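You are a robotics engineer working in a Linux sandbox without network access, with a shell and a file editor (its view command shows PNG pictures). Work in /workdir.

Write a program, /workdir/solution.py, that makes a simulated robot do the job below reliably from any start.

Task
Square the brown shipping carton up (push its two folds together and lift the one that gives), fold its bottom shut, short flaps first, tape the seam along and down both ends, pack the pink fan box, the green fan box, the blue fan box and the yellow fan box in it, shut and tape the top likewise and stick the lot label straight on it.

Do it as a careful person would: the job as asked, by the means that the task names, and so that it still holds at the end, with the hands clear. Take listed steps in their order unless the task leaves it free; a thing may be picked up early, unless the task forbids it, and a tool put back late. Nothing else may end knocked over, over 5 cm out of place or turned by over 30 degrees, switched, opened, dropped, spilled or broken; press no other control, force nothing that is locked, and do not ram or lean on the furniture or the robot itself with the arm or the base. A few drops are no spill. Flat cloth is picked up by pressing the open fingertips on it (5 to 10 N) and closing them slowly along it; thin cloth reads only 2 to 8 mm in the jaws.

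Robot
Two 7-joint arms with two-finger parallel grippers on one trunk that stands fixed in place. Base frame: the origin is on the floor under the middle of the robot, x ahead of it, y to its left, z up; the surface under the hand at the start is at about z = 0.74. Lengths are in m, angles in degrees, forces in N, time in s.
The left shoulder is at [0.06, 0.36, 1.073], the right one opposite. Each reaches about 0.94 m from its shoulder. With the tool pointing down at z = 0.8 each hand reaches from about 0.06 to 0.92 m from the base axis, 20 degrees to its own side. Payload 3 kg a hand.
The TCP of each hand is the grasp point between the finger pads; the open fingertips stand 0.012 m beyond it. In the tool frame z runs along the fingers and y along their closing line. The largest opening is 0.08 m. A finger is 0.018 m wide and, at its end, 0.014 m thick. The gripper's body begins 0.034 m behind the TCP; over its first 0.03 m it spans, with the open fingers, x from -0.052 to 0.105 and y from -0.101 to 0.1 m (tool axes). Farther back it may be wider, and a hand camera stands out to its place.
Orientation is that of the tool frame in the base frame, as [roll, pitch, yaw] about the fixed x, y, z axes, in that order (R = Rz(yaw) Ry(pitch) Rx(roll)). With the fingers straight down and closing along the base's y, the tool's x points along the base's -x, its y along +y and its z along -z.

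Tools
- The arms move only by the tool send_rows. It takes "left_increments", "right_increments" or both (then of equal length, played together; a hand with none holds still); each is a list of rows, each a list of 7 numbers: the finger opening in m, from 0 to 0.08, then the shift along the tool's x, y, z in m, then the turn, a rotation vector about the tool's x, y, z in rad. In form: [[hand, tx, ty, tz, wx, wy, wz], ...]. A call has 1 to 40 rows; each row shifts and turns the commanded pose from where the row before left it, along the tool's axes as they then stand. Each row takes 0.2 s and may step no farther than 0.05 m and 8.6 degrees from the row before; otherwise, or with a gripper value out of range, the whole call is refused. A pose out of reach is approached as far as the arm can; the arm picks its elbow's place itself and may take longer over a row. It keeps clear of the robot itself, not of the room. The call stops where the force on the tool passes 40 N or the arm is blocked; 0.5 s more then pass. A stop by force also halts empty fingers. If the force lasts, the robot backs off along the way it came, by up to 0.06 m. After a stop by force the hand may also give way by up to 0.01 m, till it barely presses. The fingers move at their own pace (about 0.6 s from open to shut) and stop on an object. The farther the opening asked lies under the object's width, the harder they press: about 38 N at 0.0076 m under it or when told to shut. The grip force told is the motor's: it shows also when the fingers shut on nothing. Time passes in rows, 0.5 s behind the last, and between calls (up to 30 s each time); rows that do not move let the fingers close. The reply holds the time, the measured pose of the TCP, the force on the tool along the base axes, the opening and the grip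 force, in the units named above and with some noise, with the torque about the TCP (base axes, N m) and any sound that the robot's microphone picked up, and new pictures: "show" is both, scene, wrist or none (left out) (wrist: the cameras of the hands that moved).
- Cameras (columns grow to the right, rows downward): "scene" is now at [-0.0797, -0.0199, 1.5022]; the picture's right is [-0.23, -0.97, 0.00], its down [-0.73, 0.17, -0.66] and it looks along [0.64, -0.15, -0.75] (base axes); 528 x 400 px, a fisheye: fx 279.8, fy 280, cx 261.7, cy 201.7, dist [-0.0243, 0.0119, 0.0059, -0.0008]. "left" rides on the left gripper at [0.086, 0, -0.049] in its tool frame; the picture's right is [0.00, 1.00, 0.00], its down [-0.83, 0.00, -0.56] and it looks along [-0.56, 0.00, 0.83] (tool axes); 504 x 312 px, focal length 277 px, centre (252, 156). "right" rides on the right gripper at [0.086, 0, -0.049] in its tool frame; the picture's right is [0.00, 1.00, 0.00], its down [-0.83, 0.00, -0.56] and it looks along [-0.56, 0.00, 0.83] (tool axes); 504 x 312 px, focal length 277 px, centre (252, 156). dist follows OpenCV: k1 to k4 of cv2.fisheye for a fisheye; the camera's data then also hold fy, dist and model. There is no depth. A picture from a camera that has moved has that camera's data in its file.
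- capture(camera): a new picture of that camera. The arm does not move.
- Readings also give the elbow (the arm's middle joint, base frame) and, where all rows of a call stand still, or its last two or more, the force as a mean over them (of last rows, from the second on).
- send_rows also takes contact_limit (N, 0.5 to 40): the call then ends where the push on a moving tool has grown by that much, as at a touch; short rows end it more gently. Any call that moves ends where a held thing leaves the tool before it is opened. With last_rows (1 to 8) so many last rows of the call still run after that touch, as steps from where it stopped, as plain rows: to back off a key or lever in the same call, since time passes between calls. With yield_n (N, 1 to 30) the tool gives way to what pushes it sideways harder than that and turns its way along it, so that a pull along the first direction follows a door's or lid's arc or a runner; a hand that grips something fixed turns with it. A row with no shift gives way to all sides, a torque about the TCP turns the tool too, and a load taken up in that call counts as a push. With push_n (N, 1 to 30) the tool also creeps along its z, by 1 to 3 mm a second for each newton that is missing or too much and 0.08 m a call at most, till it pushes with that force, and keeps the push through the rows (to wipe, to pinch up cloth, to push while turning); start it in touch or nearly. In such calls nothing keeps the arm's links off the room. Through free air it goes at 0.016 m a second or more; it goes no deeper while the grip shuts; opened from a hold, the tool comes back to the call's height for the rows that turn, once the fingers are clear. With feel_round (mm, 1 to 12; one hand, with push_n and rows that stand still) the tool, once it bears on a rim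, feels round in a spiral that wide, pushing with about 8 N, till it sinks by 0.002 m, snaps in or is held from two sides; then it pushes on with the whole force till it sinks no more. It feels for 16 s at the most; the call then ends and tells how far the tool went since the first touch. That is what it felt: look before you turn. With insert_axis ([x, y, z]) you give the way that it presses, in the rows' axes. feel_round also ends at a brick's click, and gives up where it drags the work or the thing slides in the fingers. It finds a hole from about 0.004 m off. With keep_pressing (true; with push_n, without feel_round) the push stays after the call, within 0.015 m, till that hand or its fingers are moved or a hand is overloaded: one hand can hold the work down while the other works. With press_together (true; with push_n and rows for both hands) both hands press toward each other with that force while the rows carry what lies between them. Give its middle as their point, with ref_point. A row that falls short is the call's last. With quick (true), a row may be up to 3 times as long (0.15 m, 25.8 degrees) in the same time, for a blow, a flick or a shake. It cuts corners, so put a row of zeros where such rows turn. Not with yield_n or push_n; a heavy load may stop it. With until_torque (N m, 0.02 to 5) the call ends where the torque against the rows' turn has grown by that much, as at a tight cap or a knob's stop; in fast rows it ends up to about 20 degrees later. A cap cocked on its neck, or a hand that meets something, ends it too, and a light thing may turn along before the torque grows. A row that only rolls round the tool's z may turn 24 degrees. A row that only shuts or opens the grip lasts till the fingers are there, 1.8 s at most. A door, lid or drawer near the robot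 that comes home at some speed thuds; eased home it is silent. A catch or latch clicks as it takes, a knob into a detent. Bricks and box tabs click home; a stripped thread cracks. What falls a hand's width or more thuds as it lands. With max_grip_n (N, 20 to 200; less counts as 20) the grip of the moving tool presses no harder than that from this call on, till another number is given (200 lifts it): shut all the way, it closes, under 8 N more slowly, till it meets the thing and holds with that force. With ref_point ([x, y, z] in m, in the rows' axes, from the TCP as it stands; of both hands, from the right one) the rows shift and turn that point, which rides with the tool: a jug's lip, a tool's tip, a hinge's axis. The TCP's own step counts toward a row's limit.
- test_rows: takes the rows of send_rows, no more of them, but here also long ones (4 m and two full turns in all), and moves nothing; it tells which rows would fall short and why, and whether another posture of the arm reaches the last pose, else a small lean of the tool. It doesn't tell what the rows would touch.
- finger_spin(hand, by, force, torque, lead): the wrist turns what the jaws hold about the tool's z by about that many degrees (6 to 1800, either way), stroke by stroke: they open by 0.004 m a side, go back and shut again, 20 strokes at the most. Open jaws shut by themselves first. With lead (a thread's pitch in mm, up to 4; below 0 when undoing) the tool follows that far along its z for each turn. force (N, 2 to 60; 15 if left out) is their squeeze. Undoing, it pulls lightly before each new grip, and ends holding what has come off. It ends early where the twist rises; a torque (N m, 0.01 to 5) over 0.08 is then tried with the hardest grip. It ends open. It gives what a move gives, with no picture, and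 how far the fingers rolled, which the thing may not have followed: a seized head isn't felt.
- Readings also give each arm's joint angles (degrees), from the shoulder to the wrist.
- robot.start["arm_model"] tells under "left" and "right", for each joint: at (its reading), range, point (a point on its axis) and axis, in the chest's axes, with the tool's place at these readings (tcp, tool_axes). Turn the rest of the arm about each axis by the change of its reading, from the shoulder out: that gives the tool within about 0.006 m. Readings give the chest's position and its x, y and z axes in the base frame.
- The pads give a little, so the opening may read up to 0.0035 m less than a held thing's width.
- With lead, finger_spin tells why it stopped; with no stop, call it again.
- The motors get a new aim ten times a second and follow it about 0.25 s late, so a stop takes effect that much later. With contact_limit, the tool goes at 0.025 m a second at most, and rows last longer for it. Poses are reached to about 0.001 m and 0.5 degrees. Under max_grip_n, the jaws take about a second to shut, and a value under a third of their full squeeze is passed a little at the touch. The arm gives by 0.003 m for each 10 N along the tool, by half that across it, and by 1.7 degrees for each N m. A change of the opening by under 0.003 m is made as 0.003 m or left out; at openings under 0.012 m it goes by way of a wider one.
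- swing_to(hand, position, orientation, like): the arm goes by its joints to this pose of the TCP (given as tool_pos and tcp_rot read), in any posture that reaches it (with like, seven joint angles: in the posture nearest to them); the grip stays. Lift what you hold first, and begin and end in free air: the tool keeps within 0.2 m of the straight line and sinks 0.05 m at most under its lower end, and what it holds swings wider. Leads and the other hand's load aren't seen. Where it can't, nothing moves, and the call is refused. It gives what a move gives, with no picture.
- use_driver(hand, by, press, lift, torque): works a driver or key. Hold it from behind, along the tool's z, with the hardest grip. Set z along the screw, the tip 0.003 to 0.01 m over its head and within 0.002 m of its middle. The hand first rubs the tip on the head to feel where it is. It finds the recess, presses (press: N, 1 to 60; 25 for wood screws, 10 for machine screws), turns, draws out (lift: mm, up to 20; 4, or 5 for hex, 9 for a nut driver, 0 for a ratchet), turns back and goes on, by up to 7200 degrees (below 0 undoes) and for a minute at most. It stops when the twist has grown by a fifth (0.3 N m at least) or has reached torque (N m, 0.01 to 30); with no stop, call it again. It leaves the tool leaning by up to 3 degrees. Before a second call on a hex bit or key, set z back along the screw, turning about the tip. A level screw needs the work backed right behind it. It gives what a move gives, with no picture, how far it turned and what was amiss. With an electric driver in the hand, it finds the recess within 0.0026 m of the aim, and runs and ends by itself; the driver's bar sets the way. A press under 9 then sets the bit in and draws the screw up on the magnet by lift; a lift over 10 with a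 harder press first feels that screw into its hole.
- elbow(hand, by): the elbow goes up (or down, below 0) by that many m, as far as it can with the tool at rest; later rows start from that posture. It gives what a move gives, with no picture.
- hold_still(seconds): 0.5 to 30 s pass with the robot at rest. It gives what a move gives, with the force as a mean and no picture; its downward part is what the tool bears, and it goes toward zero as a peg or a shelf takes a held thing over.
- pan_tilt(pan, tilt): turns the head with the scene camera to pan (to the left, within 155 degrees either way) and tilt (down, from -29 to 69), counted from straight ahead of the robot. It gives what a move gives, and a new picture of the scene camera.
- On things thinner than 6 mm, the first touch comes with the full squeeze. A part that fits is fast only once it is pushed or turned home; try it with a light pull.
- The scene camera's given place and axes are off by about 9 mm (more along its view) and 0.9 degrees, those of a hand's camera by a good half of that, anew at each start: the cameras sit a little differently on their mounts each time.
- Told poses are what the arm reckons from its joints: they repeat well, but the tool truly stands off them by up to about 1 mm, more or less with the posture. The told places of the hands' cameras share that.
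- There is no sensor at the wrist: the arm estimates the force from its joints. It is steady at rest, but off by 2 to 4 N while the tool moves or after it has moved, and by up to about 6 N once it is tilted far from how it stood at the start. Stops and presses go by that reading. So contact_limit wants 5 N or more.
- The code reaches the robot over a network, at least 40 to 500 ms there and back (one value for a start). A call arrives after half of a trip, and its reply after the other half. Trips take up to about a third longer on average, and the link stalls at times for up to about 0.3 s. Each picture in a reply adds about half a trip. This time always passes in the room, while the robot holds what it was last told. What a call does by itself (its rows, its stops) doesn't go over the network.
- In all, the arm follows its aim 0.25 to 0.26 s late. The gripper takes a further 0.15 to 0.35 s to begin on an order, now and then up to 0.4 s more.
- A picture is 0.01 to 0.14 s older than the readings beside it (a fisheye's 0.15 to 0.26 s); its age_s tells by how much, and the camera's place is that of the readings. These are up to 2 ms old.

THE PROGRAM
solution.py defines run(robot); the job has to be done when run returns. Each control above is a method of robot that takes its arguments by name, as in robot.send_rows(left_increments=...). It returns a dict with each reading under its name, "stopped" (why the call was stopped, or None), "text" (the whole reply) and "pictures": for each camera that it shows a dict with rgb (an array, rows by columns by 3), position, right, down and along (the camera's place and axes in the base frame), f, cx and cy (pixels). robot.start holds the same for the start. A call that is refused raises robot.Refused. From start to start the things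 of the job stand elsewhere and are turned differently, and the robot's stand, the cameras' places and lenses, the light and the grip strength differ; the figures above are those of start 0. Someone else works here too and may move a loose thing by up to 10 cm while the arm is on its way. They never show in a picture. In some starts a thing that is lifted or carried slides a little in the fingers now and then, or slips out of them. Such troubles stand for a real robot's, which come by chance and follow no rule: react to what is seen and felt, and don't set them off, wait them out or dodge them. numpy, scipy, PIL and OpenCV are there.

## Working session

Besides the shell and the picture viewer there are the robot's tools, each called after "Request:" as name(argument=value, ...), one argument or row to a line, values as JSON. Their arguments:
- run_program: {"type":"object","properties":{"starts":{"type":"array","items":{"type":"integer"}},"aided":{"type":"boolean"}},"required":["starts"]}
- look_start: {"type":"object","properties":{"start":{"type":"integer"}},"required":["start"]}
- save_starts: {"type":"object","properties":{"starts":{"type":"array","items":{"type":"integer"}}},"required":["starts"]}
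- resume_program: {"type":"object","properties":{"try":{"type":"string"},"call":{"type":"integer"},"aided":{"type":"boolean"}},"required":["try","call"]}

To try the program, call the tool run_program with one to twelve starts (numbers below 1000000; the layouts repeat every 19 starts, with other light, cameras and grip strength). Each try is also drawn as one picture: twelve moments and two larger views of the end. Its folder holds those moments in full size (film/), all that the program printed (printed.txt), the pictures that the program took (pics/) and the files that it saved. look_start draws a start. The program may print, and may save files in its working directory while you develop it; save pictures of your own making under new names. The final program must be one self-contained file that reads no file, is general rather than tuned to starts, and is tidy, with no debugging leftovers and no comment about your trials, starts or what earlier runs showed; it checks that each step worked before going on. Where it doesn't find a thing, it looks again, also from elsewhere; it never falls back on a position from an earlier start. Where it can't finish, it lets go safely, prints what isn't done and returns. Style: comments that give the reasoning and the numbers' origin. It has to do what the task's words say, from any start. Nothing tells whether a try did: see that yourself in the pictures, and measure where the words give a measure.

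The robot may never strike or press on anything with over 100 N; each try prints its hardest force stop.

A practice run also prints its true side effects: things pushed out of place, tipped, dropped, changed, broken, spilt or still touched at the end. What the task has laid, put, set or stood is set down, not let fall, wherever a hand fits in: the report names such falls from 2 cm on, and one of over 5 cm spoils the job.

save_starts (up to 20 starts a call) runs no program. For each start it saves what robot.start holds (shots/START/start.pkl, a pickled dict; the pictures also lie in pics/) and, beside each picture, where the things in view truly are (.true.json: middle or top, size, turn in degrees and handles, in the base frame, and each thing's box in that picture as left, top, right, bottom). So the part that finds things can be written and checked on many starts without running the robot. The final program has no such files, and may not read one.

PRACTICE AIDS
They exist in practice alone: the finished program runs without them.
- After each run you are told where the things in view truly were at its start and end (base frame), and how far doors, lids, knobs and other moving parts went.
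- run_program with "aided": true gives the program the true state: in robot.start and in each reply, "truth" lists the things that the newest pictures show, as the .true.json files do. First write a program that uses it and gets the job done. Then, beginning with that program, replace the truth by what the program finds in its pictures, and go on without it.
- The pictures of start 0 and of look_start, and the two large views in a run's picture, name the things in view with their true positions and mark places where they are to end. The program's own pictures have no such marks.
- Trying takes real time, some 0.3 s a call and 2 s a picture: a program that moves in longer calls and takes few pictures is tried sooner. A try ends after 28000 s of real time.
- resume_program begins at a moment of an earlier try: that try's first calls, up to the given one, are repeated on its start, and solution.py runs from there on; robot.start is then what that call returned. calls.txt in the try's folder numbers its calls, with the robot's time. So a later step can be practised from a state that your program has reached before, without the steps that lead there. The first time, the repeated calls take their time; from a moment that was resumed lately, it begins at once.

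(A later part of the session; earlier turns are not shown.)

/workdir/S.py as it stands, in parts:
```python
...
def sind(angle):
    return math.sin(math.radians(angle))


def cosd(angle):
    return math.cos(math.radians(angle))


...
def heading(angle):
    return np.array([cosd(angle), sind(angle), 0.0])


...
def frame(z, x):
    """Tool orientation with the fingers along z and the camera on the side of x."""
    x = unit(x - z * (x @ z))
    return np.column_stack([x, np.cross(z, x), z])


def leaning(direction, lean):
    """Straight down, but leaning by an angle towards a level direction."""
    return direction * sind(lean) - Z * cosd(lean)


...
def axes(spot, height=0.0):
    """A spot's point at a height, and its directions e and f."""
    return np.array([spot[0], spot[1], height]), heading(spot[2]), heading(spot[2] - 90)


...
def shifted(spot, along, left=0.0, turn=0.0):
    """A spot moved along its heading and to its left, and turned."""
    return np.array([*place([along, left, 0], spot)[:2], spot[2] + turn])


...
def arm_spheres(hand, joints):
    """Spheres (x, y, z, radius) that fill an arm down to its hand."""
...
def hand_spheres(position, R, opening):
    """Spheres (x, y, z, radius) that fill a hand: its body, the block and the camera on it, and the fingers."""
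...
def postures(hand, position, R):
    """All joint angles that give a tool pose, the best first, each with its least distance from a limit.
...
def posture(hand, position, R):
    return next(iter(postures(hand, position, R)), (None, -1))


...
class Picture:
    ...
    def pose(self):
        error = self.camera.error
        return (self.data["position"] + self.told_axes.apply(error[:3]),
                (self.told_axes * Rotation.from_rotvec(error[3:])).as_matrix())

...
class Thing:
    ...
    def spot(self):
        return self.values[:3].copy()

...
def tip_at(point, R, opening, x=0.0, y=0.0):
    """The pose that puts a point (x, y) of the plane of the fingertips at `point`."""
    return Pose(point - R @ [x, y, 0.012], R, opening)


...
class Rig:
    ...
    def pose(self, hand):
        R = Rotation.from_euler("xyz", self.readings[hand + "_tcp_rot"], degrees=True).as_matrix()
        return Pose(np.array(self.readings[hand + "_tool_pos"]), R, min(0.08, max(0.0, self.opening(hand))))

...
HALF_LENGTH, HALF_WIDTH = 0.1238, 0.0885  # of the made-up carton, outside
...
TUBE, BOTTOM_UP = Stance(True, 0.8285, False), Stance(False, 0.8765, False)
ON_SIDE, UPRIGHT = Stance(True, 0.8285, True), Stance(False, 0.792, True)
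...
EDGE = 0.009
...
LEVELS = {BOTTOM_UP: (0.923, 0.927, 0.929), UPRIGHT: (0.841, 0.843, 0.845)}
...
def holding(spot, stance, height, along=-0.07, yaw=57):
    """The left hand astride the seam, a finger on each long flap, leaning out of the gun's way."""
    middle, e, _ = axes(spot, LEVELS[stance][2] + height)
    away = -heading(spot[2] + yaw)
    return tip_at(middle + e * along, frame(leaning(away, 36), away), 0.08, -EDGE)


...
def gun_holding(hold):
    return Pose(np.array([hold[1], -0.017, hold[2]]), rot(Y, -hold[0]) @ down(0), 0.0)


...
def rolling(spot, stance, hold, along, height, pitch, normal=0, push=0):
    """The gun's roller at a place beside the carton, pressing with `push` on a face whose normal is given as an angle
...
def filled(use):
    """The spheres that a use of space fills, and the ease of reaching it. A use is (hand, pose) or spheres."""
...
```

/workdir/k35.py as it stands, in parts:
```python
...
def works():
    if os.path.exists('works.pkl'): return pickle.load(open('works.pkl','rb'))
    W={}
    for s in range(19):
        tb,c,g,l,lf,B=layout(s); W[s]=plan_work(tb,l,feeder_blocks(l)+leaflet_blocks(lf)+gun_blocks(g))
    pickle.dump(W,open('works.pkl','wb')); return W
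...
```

Request:
resume_program(
  try="071_start1",
  call=157,
  aided=true,
)

```text
start 1: the program crashed; ended at 450 s after 48 calls; force stops 1, the hardest at 43 N; side effects: pk carton front bottom is still touched; pk gun is still touched; pk carton back bottom is still touched; picture: runs/076_start1/film.png
truly, at the start (base frame, m): brown shipping carton middle [0.462, -0.144, 0.742], turned -88.0 degrees; pink fan box middle [0.398, 0.064, 0.759], turned 102.0 degrees; brown shipping carton inside top [0.417, -0.145, 0.828], turned -88.0 degrees; green fan box middle [0.539, 0.058, 0.759], turned -1.0 degrees; blue fan box middle [0.525, 0.198, 0.759], turned 21.0 degrees; yellow fan box middle [0.72, 0.128, 0.759], turned -143.0 degrees; lot label middle [0.678, -0.048, 0.815], turned -76.0 degrees; brown shipping carton back top flap middle [0.561, -0.31, 0.752], turned to 0.0 degrees (shut 90.0, open 0.0); brown shipping carton front top flap middle [0.555, -0.141, 0.742], turned to 0.0 degrees (shut 90.0, open 0.0); brown shipping carton left top flap middle [0.55, -0.106, 0.749], turned to 0.0 degrees (shut 90.0, open 0.0); label feeder middle [0.703, -0.042, 0.777], turned -76.0 degrees; leaflet middle [0.894, -0.254, 0.873], turned -88.0 degrees; brown shipping carton back wall middle [0.467, -0.313, 0.752], turned to 178.0 degrees (shut 90.0, open 0.0); brown shipping carton left wall middle [0.461, -0.108, 0.749], turned to 2.0 degrees (shut 90.0, open 0.0); brown shipping carton back bottom flap middle [0.373, -0.316, 0.752], turned to 0.0 degrees (shut 90.0, open 0.0); brown shipping carton front bottom flap middle [0.368, -0.146, 0.742], turned to 0.0 degrees (shut 90.0, open 0.0)
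truly, at the end (base frame, m): brown shipping carton middle [0.393, -0.139, 0.899], turned -97.0 degrees; pink fan box middle [0.422, 0.29, 0.759], turned -180.0 degrees; green fan box middle [0.599, 0.322, 0.759], turned 0.0 degrees; blue fan box middle [0.525, 0.198, 0.759], turned 21.0 degrees; yellow fan box middle [0.72, 0.128, 0.759], turned -143.0 degrees; lot label middle [0.678, -0.048, 0.815], turned -76.0 degrees; brown shipping carton front bottom flap middle [0.444, -0.145, 0.944], turned to 87.4 degrees (shut 90.0, open 0.0); brown shipping carton back bottom flap middle [0.542, -0.151, 0.951], turned to 53.3 degrees (shut 90.0, open 0.0); brown shipping carton left bottom flap middle [0.497, -0.07, 0.929], turned to 91.4 degrees (shut 90.0, open 0.0); brown shipping carton right bottom flap middle [0.474, -0.225, 0.929], turned to 92.0 degrees (shut 90.0, open 0.0); brown shipping carton left wall middle [0.494, -0.026, 0.884], turned to 92.1 degrees (shut 90.0, open 0.0); brown shipping carton right wall middle [0.462, -0.267, 0.884], turned to 92.1 degrees (shut 90.0, open 0.0); red tape gun middle [0.394, -0.435, 1.003], turned 74.0 degrees; brown shipping carton front top flap middle [0.378, -0.137, 0.806], turned to 1.3 degrees (shut 90.0, open 0.0); brown shipping carton left top flap middle [0.479, -0.023, 0.796], turned to -0.7 degrees (shut 90.0, open 0.0); brown shipping carton right top flap middle [0.447, -0.265, 0.796], turned to 0.7 degrees (shut 90.0, open 0.0)
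truly, parts that move: brown shipping carton back top flap turns from 90 (shut) to 0 (open) degrees: 0 at the start, -0.2 to 1.2 on the way, 1.2 at the end; brown shipping carton front top flap turns from 90 (shut) to 0 (open) degrees: 0 at the start, 0 to 5 on the way, 1.3 at the end; brown shipping carton left top flap turns from 90 (shut) to 0 (open) degrees: 0 at the start, -0.7 to 0 on the way, -0.7 at the end; brown shipping carton back wall turns from 90 (shut) to 0 (open) degrees: 178 at the start, 46.2 to 178 on the way, 92.2 at the end; brown shipping carton left wall turns from 90 (shut) to 0 (open) degrees: 2 at the start, 2 to 133.8 on the way, 92.1 at the end; brown shipping carton back bottom flap turns from 90 (shut) to 0 (open) degrees: 0 at the start, 0 to 90.3 on the way, 53.3 at the end; brown shipping carton front bottom flap turns from 90 (shut) to 0 (open) degrees: 0 at the start, 0 to 90.3 on the way, 87.4 at the end; brown shipping carton left bottom flap turns from 90 (shut) to 0 (open) degrees: 0 at the start, 0 to 150.4 on the way, 91.4 at the end
Traceback (most recent call last):
  File "solution.py", line 1968, in run
    LOG('STEP 0'); return exp(job)
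                          ~~~^^^^^
  File "solution.py", line 2008, in exp
    rig.move(left=holder(0.02,0.02),step=0.02); rig.move(left=holder(-0.016,0.02),step=0.004)
                                                ~~~~~~~~^^^^^^^^^^^^^^^^^^^^^^^^^^^^^^^^^^^^^
  File "solution.py", line 517, in move
    raise kind(f"a move ended early ({stop})")
<run_path>.Trouble: a move ended early (stopped in row 9 (left hand): the force on the tool passed its limit at 43 N (the readings are from after the stop); the commanded pose is now the measured one)
```

```bash
cd /workdir; grep "^P" runs/076_start1/log.txt
```

```text
P grip 26.9 [85.9071 -0.1214  0.0037  0.0182]
P ('left', -0.008) F [-0.4  0.1 -2.6] T-0.27 dev0.10 hold 88.8 x -122 cy 17 o 21.8 [144.   0. -39.] 
P ('left', 0.01) F [ 3.   0.3 -1.7] T0.28 dev1.30 hold 88.5 x -122 cy 18 o 21.8 [133.   2. -39.] 
P ('left', 0.02) F [ 3.6  0.2 -2.6] T0.55 dev1.80 hold 88.4 x -122 cy 21 o 22.2 [134.   2. -37.] 
P ('left', 0.03) F [ 4.5  1.6 -1.6] T0.64 dev1.90 hold 88.5 x -121 cy 26 o 23.0 [132.   2. -34.] rip
P ('left', 0.04) F [ 3.2  1.7 -2.1] T0.89 dev2.00 hold 89.0 x -121 cy 29 o 23.8 [131.   1. -32.] 
P ('left', 0.05) F [ 4.7 -0.2 -2. ] T0.70 dev2.00 hold 88.2 x -120 cy 34 o 24.6 [131.   3. -29.] 
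P back F [ 0.5 -0.7 -1.6] T-0.50 dev0.09 hold 88.0 x -126 cy 18 o 21.8 [168.   2.  79.] snap
```

```bash
cd /workdir; cat k38.py; python k38.py 071_start1 071_start3 073_start3 2>&1 | tail -5; grep -rhoE "finger_force.{0,12}" runs/*/printed.txt 2>/dev/null | sort | uniq -c | sort -rn | head
```

```text
from off import *
import sys,re
# k38 run [step]: both end walls after each taping
ims=[]
for run in sys.argv[1:]:
    L=open(f'runs/{run}/log.txt').read().splitlines(); gun=0; st=BOTTOM_UP; k=0
    for l in L:
        if 'tape the top' in l: st=UPRIGHT
        if 'run_tape' in l: gun=1
        if l.startswith('FIT card') and gun:
            gun=0; nums=[int(x) for x in re.findall(r"'p(\d+)_",l)]; v=np.array(l.split('] [')[1].split(']')[0].split(),float)
            m,e,f=axes(v[:3],LEVELS[st][2]); row=[]
            for p,side in zip(load(run,*nums[1:]),(1,-1)):
                u,w=np.meshgrid(np.arange(-0.06,0.06,0.001),np.arange(-0.03,0.085,0.001))
                pts=m+side*e*(HALF_LENGTH+np.minimum(w,0))[...,None]+f*u[...,None]-Z*np.maximum(w,0)[...,None]
                uv=np.float32(p.project(pts)); im=cv2.remap(p.data['rgb'][:,:,::-1],uv,None,cv2.INTER_LINEAR)
                for d in (0,25,50): im[30+d,:8]=(0,255,0)
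                row.append(im)
            im=np.hstack(row+[np.zeros((row[0].shape[0],6,3),np.uint8)]); cv2.putText(im,f'{run[4:]} {k}'+('T' if st==UPRIGHT else ''),(3,10),0,0.4,(255,255,0),1); ims.append(im); k+=1
mont(ims,5)
      8 finger_force: 0.1
      6 finger_force: 0.0
      1 finger_force: 32.1
      1 finger_force: 31.9
      1 finger_force'])
      1 finger_force', 'right_jo
      1 finger_force', 'left_joi
```

View /workdir/v/a.png

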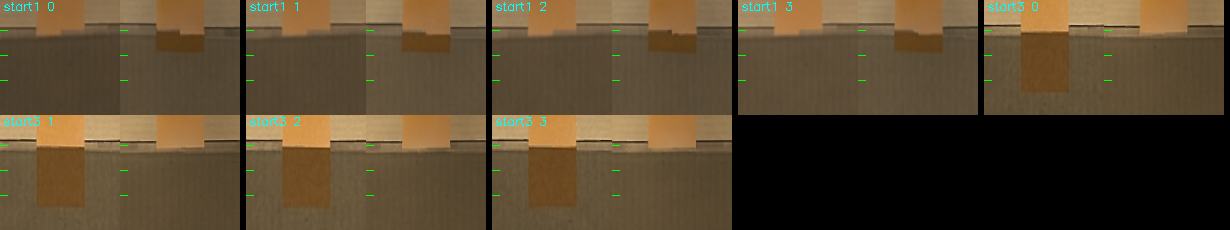

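```bash
cd /workdir; cat k35.py; sed -n 60,190p src/a_base.py
```

```text
from k21 import *
import os
def works():
    if os.path.exists('works.pkl'): return pickle.load(open('works.pkl','rb'))
    W={}
    for s in range(19):
        tb,c,g,l,lf,B=layout(s); W[s]=plan_work(tb,l,feeder_blocks(l)+leaflet_blocks(lf)+gun_blocks(g))
    pickle.dump(W,open('works.pkl','wb')); return W
def pair(pl,pr):
    A,B=filled(('left',pl))[0],filled(('right',pr))[0]
    return (np.linalg.norm(A[:,None,:3]-B[None,:,:3],axis=2)-A[:,3:4]-B[None,:,3]).min()
if __name__=='__main__':
  W=works(); print({s:tuple(w.round(2).tolist()) for s,w in W.items()})
  for a,b in ((0,0),(0.03,0.03),(0.04,0.04),(0.05,0),(0,0.05)):
    out=[]
    for s,w in W.items():
        e=heading(w[2]); g=[]
        P=lambda side,st,*k,**kw:on_long_flap(side,w,st,*k,**kw).moved(e*(a if side>0 else -b))
        g.append(min(pair(P(1,BOTTOM_UP,0,off=0.02).moved(Z*z),P(-1,BOTTOM_UP,0,off=0.02).moved(Z*z)) for z in (0,0.1)))
        g.append(min(pair(P(1,BOTTOM_UP,an),P(-1,BOTTOM_UP,an)) for an in (0,20,40,60)))
        g.append(min(pair(P(1,UPRIGHT,0,off=0.02).moved(Z*z),P(-1,UPRIGHT,90,0.05)) for z in (0,0.05,0.1)))
        g.append(min(pair(P(1,UPRIGHT,an),P(-1,UPRIGHT,90,0.05)) for an in (0,20,40,60)))
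        out.append(g)
    out=np.array(out); print(a,b,'min',out.min(0).round(3),'median',np.median(out,0).round(3),'s4',out[4].round(3),'s3',out[3].round(3))
    """Tool orientation with the fingers along z and the camera on the side of x."""
    x = unit(x - z * (x @ z))
    return np.column_stack([x, np.cross(z, x), z])


def leaning(direction, lean):
    """Straight down, but leaning by an angle towards a level direction."""
    return direction * sind(lean) - Z * cosd(lean)


def down(yaw, lean=0):
    """Fingers down, leaning towards a heading; the hand's camera looks ahead along that heading."""
    return frame(leaning(heading(yaw), lean), -heading(yaw))


def axes(spot, height=0.0):
    """A spot's point at a height, and its directions e and f."""
    return np.array([spot[0], spot[1], height]), heading(spot[2]), heading(spot[2] - 90)


def place(points, spot):
    """Points of a thing's own frame (x along its heading) in the base frame."""
    return np.asarray(points) @ rot(Z, spot[2]).T + [spot[0], spot[1], 0]


def shifted(spot, along, left=0.0, turn=0.0):
    """A spot moved along its heading and to its left, and turned."""
    return np.array([*place([along, left, 0], spot)[:2], spot[2] + turn])


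def grid(spot, along, across, height):
    """Points at all pairs of distances along a spot's heading and to its left."""
    u, v = np.meshgrid(along, across, indexing="ij")
    return place(np.stack([u, v, np.full(u.shape, height)], -1), spot)


def cuboid(low, high):
    """The six faces of a box between two corners, as quads."""
    corners = np.array(list(itertools.product(*zip(low, high))))
    return corners[[[0, 1, 3, 2], [4, 5, 7, 6], [0, 1, 5, 4], [2, 3, 7, 6], [0, 2, 6, 4], [1, 3, 7, 5]]]


def drum(x, y, radius, low, high):
    """An upright cylinder, as quads."""
    rim = [(x + radius * cosd(a), y + radius * sind(a)) for a in range(0, 361, 15)]
    sides = [[(*p, low), (*q, low), (*q, high), (*p, high)] for p, q in zip(rim, rim[1:])]
    caps = [[(x, y, z)] + [(*p, z) for p in rim[i:i + 3]] for i in range(0, 24, 2) for z in (low, high)]
    return np.array(sides + caps)


# ---------------------------------------------------------------- the arms' kinematics
# Link lengths as read from robot.start["arm_model"]. The left arm's readings mirror the right arm's.

SHOULDER = {hand: np.array([0.06, 0.36 * SIDE[hand], 1.073]) for hand in HANDS}
UPPER_ARM, ELBOW_OFFSET, FOREARM, WRIST_OFFSET, TOOL_LENGTH = 0.316, 0.0825, 0.384, 0.088, 0.207
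# The elbow's lower limit is raised to 40: the arm is straight at about 27 and has no reserve left there.
LIMITS = np.array([[-164, 164], [-99, 99], [-164, 164], [40, 174], [-164, 164], [-33, 179], [-209, 119]])


def arm_spheres(hand, joints):
    """Spheres (x, y, z, radius) that fill an arm down to its hand."""
    R, frames = np.eye(3), []
    for i, angle in enumerate(joints):
        R = R @ (rot(Y, angle) if i % 2 else rot(Z, -SIDE[hand] * angle))
        frames.append(R)
    shoulder = SHOULDER[hand]
    elbow = shoulder + frames[2] @ [ELBOW_OFFSET, 0, UPPER_ARM]
    wrist = elbow + frames[3] @ [-ELBOW_OFFSET, 0, FOREARM]
    tcp = wrist + frames[5] @ [-WRIST_OFFSET, 0, TOOL_LENGTH]
    spheres = [(shoulder - Z * d, 0.083) for d in (0, 0.08, 0.16, 0.24, 0.32)]
    spheres += [(shoulder + frames[2][:, 2] * d, 0.073) for d in (0.08, 0.16, 0.24)] + [(elbow, 0.088)]
    spheres += [(wrist - frames[3][:, 2] * d, 0.068) for d in (0.36, 0.29, 0.22, 0.15, 0.08, 0)]
    spheres += [(wrist + frames[4] @ [0, 0.07, -d], 0.048) for d in (0, 0.07, 0.14)]
    spheres += [(tcp - R[:, 2] * d, 0.05) for d in (0.26, 0.21, 0.16, 0.11)]
    return np.array([(*centre, radius) for centre, radius in spheres])


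def hand_spheres(position, R, opening):
    """Spheres (x, y, z, radius) that fill a hand: its body, the block and the camera on it, and the fingers."""
    spheres = [(x, y, z, 0.018) for x in (-0.014, 0.014) for y in np.linspace(-0.084, 0.084, 7) for z in (-0.052, -0.082)]
    spheres += [(-0.034, y, -0.062, 0.019) for y in (-0.015, 0.015)] + [(0.048, 0, -0.066, 0.018), (0.084, 0, -0.052, 0.026)]
    spheres += [(0, side * (opening / 2 + radius), z, radius) for side in (1, -1)
                for z, radius in ((0.004, 0.008), (-0.008, 0.009), (-0.023, 0.012))]
    spheres = np.array(spheres)
    return np.column_stack([position + spheres[:, :3] @ R.T, spheres[:, 3]])


def postures(hand, position, R):
    """All joint angles that give a tool pose, the best first, each with its least distance from a limit.

    The last joint is swept through its range; the other six then follow in closed form.
    """
    def dot(a, b):
        return (a * b).sum(-1, keepdims=True)

    sign = -SIDE[hand]
    l1, l2 = math.hypot(UPPER_ARM, ELBOW_OFFSET), math.hypot(FOREARM, ELBOW_OFFSET)
    bend1, bend2 = math.atan2(ELBOW_OFFSET, UPPER_ARM), math.atan2(ELBOW_OFFSET, FOREARM)
    j7 = np.radians(np.tile(np.arange(-207, 119, 3.0), 2))[:, None]
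    branch = np.repeat([1, -1], len(j7) // 2)[:, None]
    x6 = np.cos(j7) * R[:, 0] - sign * np.sin(j7) * R[:, 1]
    y6 = np.cross(R[:, 2], x6)
    reach = position - TOOL_LENGTH * R[:, 2] + WRIST_OFFSET * x6 - SHOULDER[hand]
    length = np.sqrt(dot(reach, reach))
    reach = reach / length
    with np.errstate(invalid="ignore", divide="ignore"):
        j4 = np.pi - np.arccos((l1 ** 2 + l2 ** 2 - length ** 2) / (2 * l1 * l2)) + bend1 + bend2
        slope = np.arccos((l2 ** 2 + length ** 2 - l1 ** 2) / (2 * l2 * length)) + bend2
        across = y6 - reach * dot(y6, reach)
        size = np.sqrt(dot(across, across))
        share = dot(reach, y6) / np.tan(slope) / size
        to_elbow = (share * across + branch * np.sqrt(1 - share ** 2) * np.cross(reach, across)) / size
    z4, y4 = np.cos(slope) * reach - np.sin(slope) * to_elbow, np.cross(to_elbow, reach)
    x4 = np.cross(y4, z4)
    z3 = np.cos(j4) * z4 - np.sin(j4) * x4
    j1, j2 = np.arctan2(z3[:, 1:2], z3[:, :1]), np.arccos(np.clip(z3[:, 2:], -1, 1))
    j3 = np.arctan2(y4[:, 2:], -np.cross(y4, z3)[:, 2:])
    j5, j6 = np.arctan2(-dot(y6, x4), dot(y6, y4)), np.arctan2(-dot(z4, x6), dot(z4, R[:, 2]))
    back = np.pi * (abs(j1) > np.pi / 2)
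    q = np.degrees(np.hstack([sign * wrap(j1 + back, 2 * np.pi), np.cos(back) * j2, sign * wrap(j3 + back, 2 * np.pi),
                              j4, sign * j5, j6, j7]))
    margin = np.minimum(q - LIMITS[:, 0], LIMITS[:, 1] - q).min(1)
    swivel = np.degrees(np.arcsin(np.minimum(abs(y4[:, 2]), 1)))
    good = np.flatnonzero((margin > 0) & (to_elbow[:, 2] > 0) & (swivel < 55))
    # An upright elbow keeps the arms apart and off the work; nearness to a limit weighs three times as much.
    order = good[np.argsort(swivel[good] + 3 * np.maximum(0, 30 - margin[good]))]
    return list(zip(q[order], margin[order]))


def posture(hand, position, R):
    return next(iter(postures(hand, position, R)), (None, -1))
```

```bash
cd /workdir; cat > k43.py <<'E'
from k35 import *
W=works(); hold=(87,-0.121,0.003); wall=HALF_LENGTH+0.012
def gun_spheres(pose):
    g=gun_holding(hold); pts=np.array([(x,-0.017,0,0.018) for x in np.arange(-0.14,-0.02,0.02)]+[(0.036+0.03*cosd(a),0.0105+0.03*sind(a),0,0.03) for a in range(0,360,45)]+[(0.11,-0.03,0,0.03),(0.1415,-0.05,0,0.025)])
    return np.column_stack([(pts[:,:3]-g.position)@g.R@pose.R.T+pose.position,pts[:,3]])
def pair2(pl,pr,wrist=-175):
    j=min(postures('left',pl.position,pl.R),key=lambda o:abs(o[0][6]-wrist))[0] if wrist else posture('left',pl.position,pl.R)[0]
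    A=np.concatenate([hand_spheres(pl.position,pl.R,0.08),arm_spheres('left',j)]); B=np.concatenate([filled(('right',pr))[0],gun_spheres(pr)])
    return (np.linalg.norm(A[:,None,:3]-B[None,:,:3],axis=2)-A[:,3:4]-B[None,:,3]).min()
def show(tag,f):
    for st in (BOTTOM_UP,UPRIGHT):
        v=np.array([f(w,st) for w in W.values()]); print(tag,'B' if st==BOTTOM_UP else 'T','min',v.min(0).round(3),'med',np.median(v,0).round(3),'max',v.max(0).round(3))
def J(p): 
    j,m=posture('right',p.position,p.R); return (m,j[6] if j is not None else np.nan)
if __name__=='__main__':
    print({s:tuple(w.round(2).tolist()) for s,w in W.items()})
    for pitch,push,along in ((-80,6.3,-0.07),(-71,8,-0.07),(-71,8,-0.09)):
        show(('left',pitch,along),lambda w,st:[pair2(holding(w,st,-0.014,along),rolling(w,st,hold,*k)) for k in ((wall,-0.046,pitch,0,push),(wall,-0.006,pitch,0,push),(0.075,0.012,pitch,90,5.8))]+[*J(rolling(w,st,hold,wall,-0.046,pitch,0,push))])
    for pitch in (-8,):
        show(('right',pitch),lambda w,st:[*J(rolling(w,st,hold,-0.112,0.012,pitch)),*J(rolling(w,st,hold,-wall,-0.055,pitch)),*J(rolling(w,st,hold,-wall-0.07,-0.04,pitch)),(lambda S:(S[5:,2]-S[5:,3])[S[5:,2]<1].min())(filled(('right',rolling(w,st,hold,-wall,-0.055,pitch)))[0][:35])])
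    for turn in (0,90,-90,180):
        show(('flip',turn),lambda w,st:J(rolling(shifted(w,-0.2,0,turn),st,hold,0,0.06,-85)))
    for along in (0.02,0.07):
        show(('mirror',along),lambda w,st:[pair2(holding(w,st,-0.014,along),rolling(w+[0,0,180],st,hold,*k)) for k in ((wall,-0.046,-71,0,8),(0.085,0.012,-71,90,5.8))]+[*J(rolling(w+[0,0,180],st,hold,wall,-0.046,-71,0,8))])
E
python k43.py
```

```text
{0: (0.52, -0.2, 70.0), 1: (0.47, -0.18, 80.0), 2: (0.6, -0.16, 90.0), 3: (0.47, -0.2, 80.0), 4: (0.48, -0.18, 80.0), 5: (0.58, -0.18, 80.0), 6: (0.57, -0.18, 80.0), 7: (0.5, -0.2, 70.0), 8: (0.52, -0.2, 70.0), 9: (0.5, -0.2, 75.0), 10: (0.52, -0.2, 70.0), 11: (0.51, -0.2, 80.0), 12: (0.48, -0.2, 75.0), 13: (0.5, -0.18, 85.0), 14: (0.54, -0.2, 85.0), 15: (0.56, -0.2, 70.0), 16: (0.43, -0.2, 90.0), 17: (0.54, -0.16, 75.0), 18: (0.59, -0.16, 80.0)}
('left', -80, -0.07) B min [ 0.037  0.041  0.011 44.812 24.   ] med [ 0.037  0.041  0.011 57.792 36.   ] max [ 0.037  0.041  0.011 66.69  42.   ]
('left', -80, -0.07) T min [ 0.037  0.041  0.011 35.847 21.   ] med [ 0.037  0.041  0.011 52.223 33.   ] max [ 0.037  0.041  0.011 65.307 39.   ]
('left', -71, -0.07) B min [-0.001  0.03   0.003 37.334 12.   ] med [-0.001  0.03   0.003 49.33  24.   ] max [-0.001  0.03   0.003 66.854 30.   ]
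('left', -71, -0.07) T min [-0.001  0.03   0.003 29.024  9.   ] med [-0.001  0.03   0.003 41.741 18.   ] max [-0.001  0.03   0.003 61.472 27.   ]
('left', -71, -0.09) B min [ 0.008  0.037  0.022 37.334 12.   ] med [ 0.008  0.037  0.022 49.33  24.   ] max [ 0.008  0.037  0.022 66.854 30.   ]
('left', -71, -0.09) T min [ 0.008  0.037  0.022 29.024  9.   ] med [ 0.008  0.037  0.022 41.741 18.   ] max [ 0.008  0.037  0.022 61.472 27.   ]
('right', -8) B min [ 39.225 -63.     43.073 -69.     27.861 -66.      0.85 ] med [ 49.11  -60.     52.339 -66.     57.381 -63.      0.85 ] max [ 63.892 -48.     65.924 -51.     64.63  -45.      0.85 ]
('right', -8) T min [ 40.275 -69.     39.544 -75.     22.319 -72.      0.766] med [ 49.663 -66.     53.889 -72.     56.888 -69.      0.766] max [ 64.587 -54.     58.809 -54.     61.599 -51.      0.766]
('flip', 0) B min [51.594 -6.   ] med [55.282  6.   ] max [66.239 15.   ]
('flip', 0) T min [38.663 -9.   ] med [42.244  6.   ] max [65.344 15.   ]
('flip', 90) B min [ 52.355 -93.   ] med [ 56.407 -81.   ] max [ 66.688 -72.   ]
('flip', 90) T min [ 39.037 -93.   ] med [ 43.088 -81.   ] max [ 66.198 -72.   ]
('flip', -90) B min [29. 81.] med [32. 87.] max [38. 90.]
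('flip', -90) T min [29. 81.] med [29. 90.] max [35.759 90.   ]
('flip', 180) B min [  32. -177.] med [  38. -171.] max [  47. -162.]
('flip', 180) T min [  29. -180.] med [  36.81 -171.  ] max [  44.54 -162.  ]
('mirror', 0.02) B min [   0.043    0.03    36.421 -153.   ] med [   0.043    0.03    50.633 -141.   ] max [   0.043    0.03    65.    -135.   ]
('mirror', 0.02) T min [   0.043    0.03    27.157 -150.   ] med [   0.043    0.03    41.857 -138.   ] max [   0.043    0.03    58.205 -132.   ]
('mirror', 0.07) B min [   0.074    0.07    36.421 -153.   ] med [   0.074    0.07    50.633 -141.   ] max [   0.074    0.07    65.    -135.   ]
('mirror', 0.07) T min [   0.074    0.07    27.157 -150.   ] med [   0.074    0.07    41.857 -138.   ] max [   0.074    0.07    58.205 -132.   ]
```

```bash
cd /workdir; cat > k44.py <<'E'
from k43 import *
def hd(spot,stance,height,along,yaw,lean):
    middle, e, _ = axes(spot, LEVELS[stance][2] + height); away = -heading(spot[2] + yaw)
    return tip_at(middle + e * along, frame(leaning(away, lean), away), 0.08, -EDGE)
def pair3(pl,pr,wrist=-175):
    j=min(postures('left',pl.position,pl.R),key=lambda o:abs(o[0][6]-wrist))[0]
    out=[]
    for A in (hand_spheres(pl.position,pl.R,0.08),arm_spheres('left',j)):
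        F=filled(('right',pr))[0]
        for B in (gun_spheres(pr),F[:38],F[38:]):
            out.append((np.linalg.norm(A[:,None,:3]-B[None,:,:3],axis=2)-A[:,3:4]-B[None,:,3]).min())
    return out+[j[6],posture('left',pl.position,pl.R)[1]]
print('cols: Lhand-gun Lhand-Rhand Lhand-Rarm Larm-gun Larm-Rhand Larm-Rarm')
for along,yaw,lean in ((-0.07,57,36),(-0.08,57,36),(-0.08,57,42),(-0.08,62,40)):
    for k in ((wall,-0.046,-71,0,8),(wall,-0.02,-73,0,8),(0.075,0.012,-80,90,5.8),(0.075,0.012,-71,90,5.8)):
        v=np.array([pair3(hd(w,st,-0.014,along,yaw,lean),rolling(w,st,hold,*k)) for w in W.values() for st in LEVELS]); print(along,yaw,lean,k[:3],v.min(0).round(3))
v=np.array([pair3(hd(w,st,-0.014,-0.07,57,36),rolling(w,st,(93.6,-0.127,0),wall-0.04,-0.04,-80)) for w in W.values() for st in LEVELS]);print('x3',v.min(0).round(3))
v=np.array([pair3(hd(w,st,-0.014,-0.07,57,36),rolling(w,st,(88.8,-0.122,0),wall-0.05,-0.04,-80)) for w in W.values() for st in LEVELS]);print('x4',v.min(0).round(3))
E
python k44.py
```

```text
cols: Lhand-gun Lhand-Rhand Lhand-Rarm Larm-gun Larm-Rhand Larm-Rarm
-0.07 57 36 (0.1358, -0.046, -71) [   0.025    0.103    0.169    0.041   -0.001    0.07  -174.      32.   ]
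-0.07 57 36 (0.1358, -0.02, -73) [   0.034    0.135    0.182    0.037    0.025    0.09  -174.      32.   ]
-0.07 57 36 (0.075, 0.012, -80) [   0.011    0.169    0.182    0.036    0.056    0.119 -174.      32.   ]
-0.07 57 36 (0.075, 0.012, -71) [   0.003    0.152    0.182    0.037    0.044    0.112 -174.      32.   ]
-0.08 57 36 (0.1358, -0.046, -71) [   0.035    0.107    0.169    0.044    0.003    0.071 -174.      32.   ]
-0.08 57 36 (0.1358, -0.02, -73) [   0.043    0.137    0.18     0.039    0.029    0.092 -174.      32.   ]
-0.08 57 36 (0.075, 0.012, -80) [   0.02     0.171    0.18     0.035    0.06     0.121 -174.      32.   ]
-0.08 57 36 (0.075, 0.012, -71) [   0.012    0.153    0.18     0.037    0.043    0.111 -174.      32.   ]
-0.08 57 42 (0.1358, -0.046, -71) [   0.032    0.101    0.17     0.048    0.023    0.096 -174.      29.484]
-0.08 57 42 (0.1358, -0.02, -73) [   0.042    0.134    0.175    0.048    0.048    0.116 -174.      29.484]
-0.08 57 42 (0.075, 0.012, -80) [   0.016    0.174    0.175    0.046    0.079    0.129 -174.      29.484]
-0.08 57 42 (0.075, 0.012, -71) [   0.008    0.148    0.175    0.046    0.068    0.129 -174.      29.484]
-0.08 62 40 (0.1358, -0.046, -71) [   0.036    0.102    0.171    0.062    0.026    0.094 -174.      33.303]
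-0.08 62 40 (0.1358, -0.02, -73) [   0.045    0.135    0.179    0.061    0.049    0.108 -174.      33.303]
-0.08 62 40 (0.075, 0.012, -80) [   0.02     0.172    0.179    0.058    0.079    0.108 -174.      33.303]
-0.08 62 40 (0.075, 0.012, -71) [   0.012    0.149    0.179    0.053    0.063    0.108 -174.      33.303]
x3 [   0.03     0.134    0.182    0.051    0.022    0.073 -174.      32.   ]
x4 [   0.018    0.126    0.182    0.04     0.019    0.083 -174.      32.   ]
```

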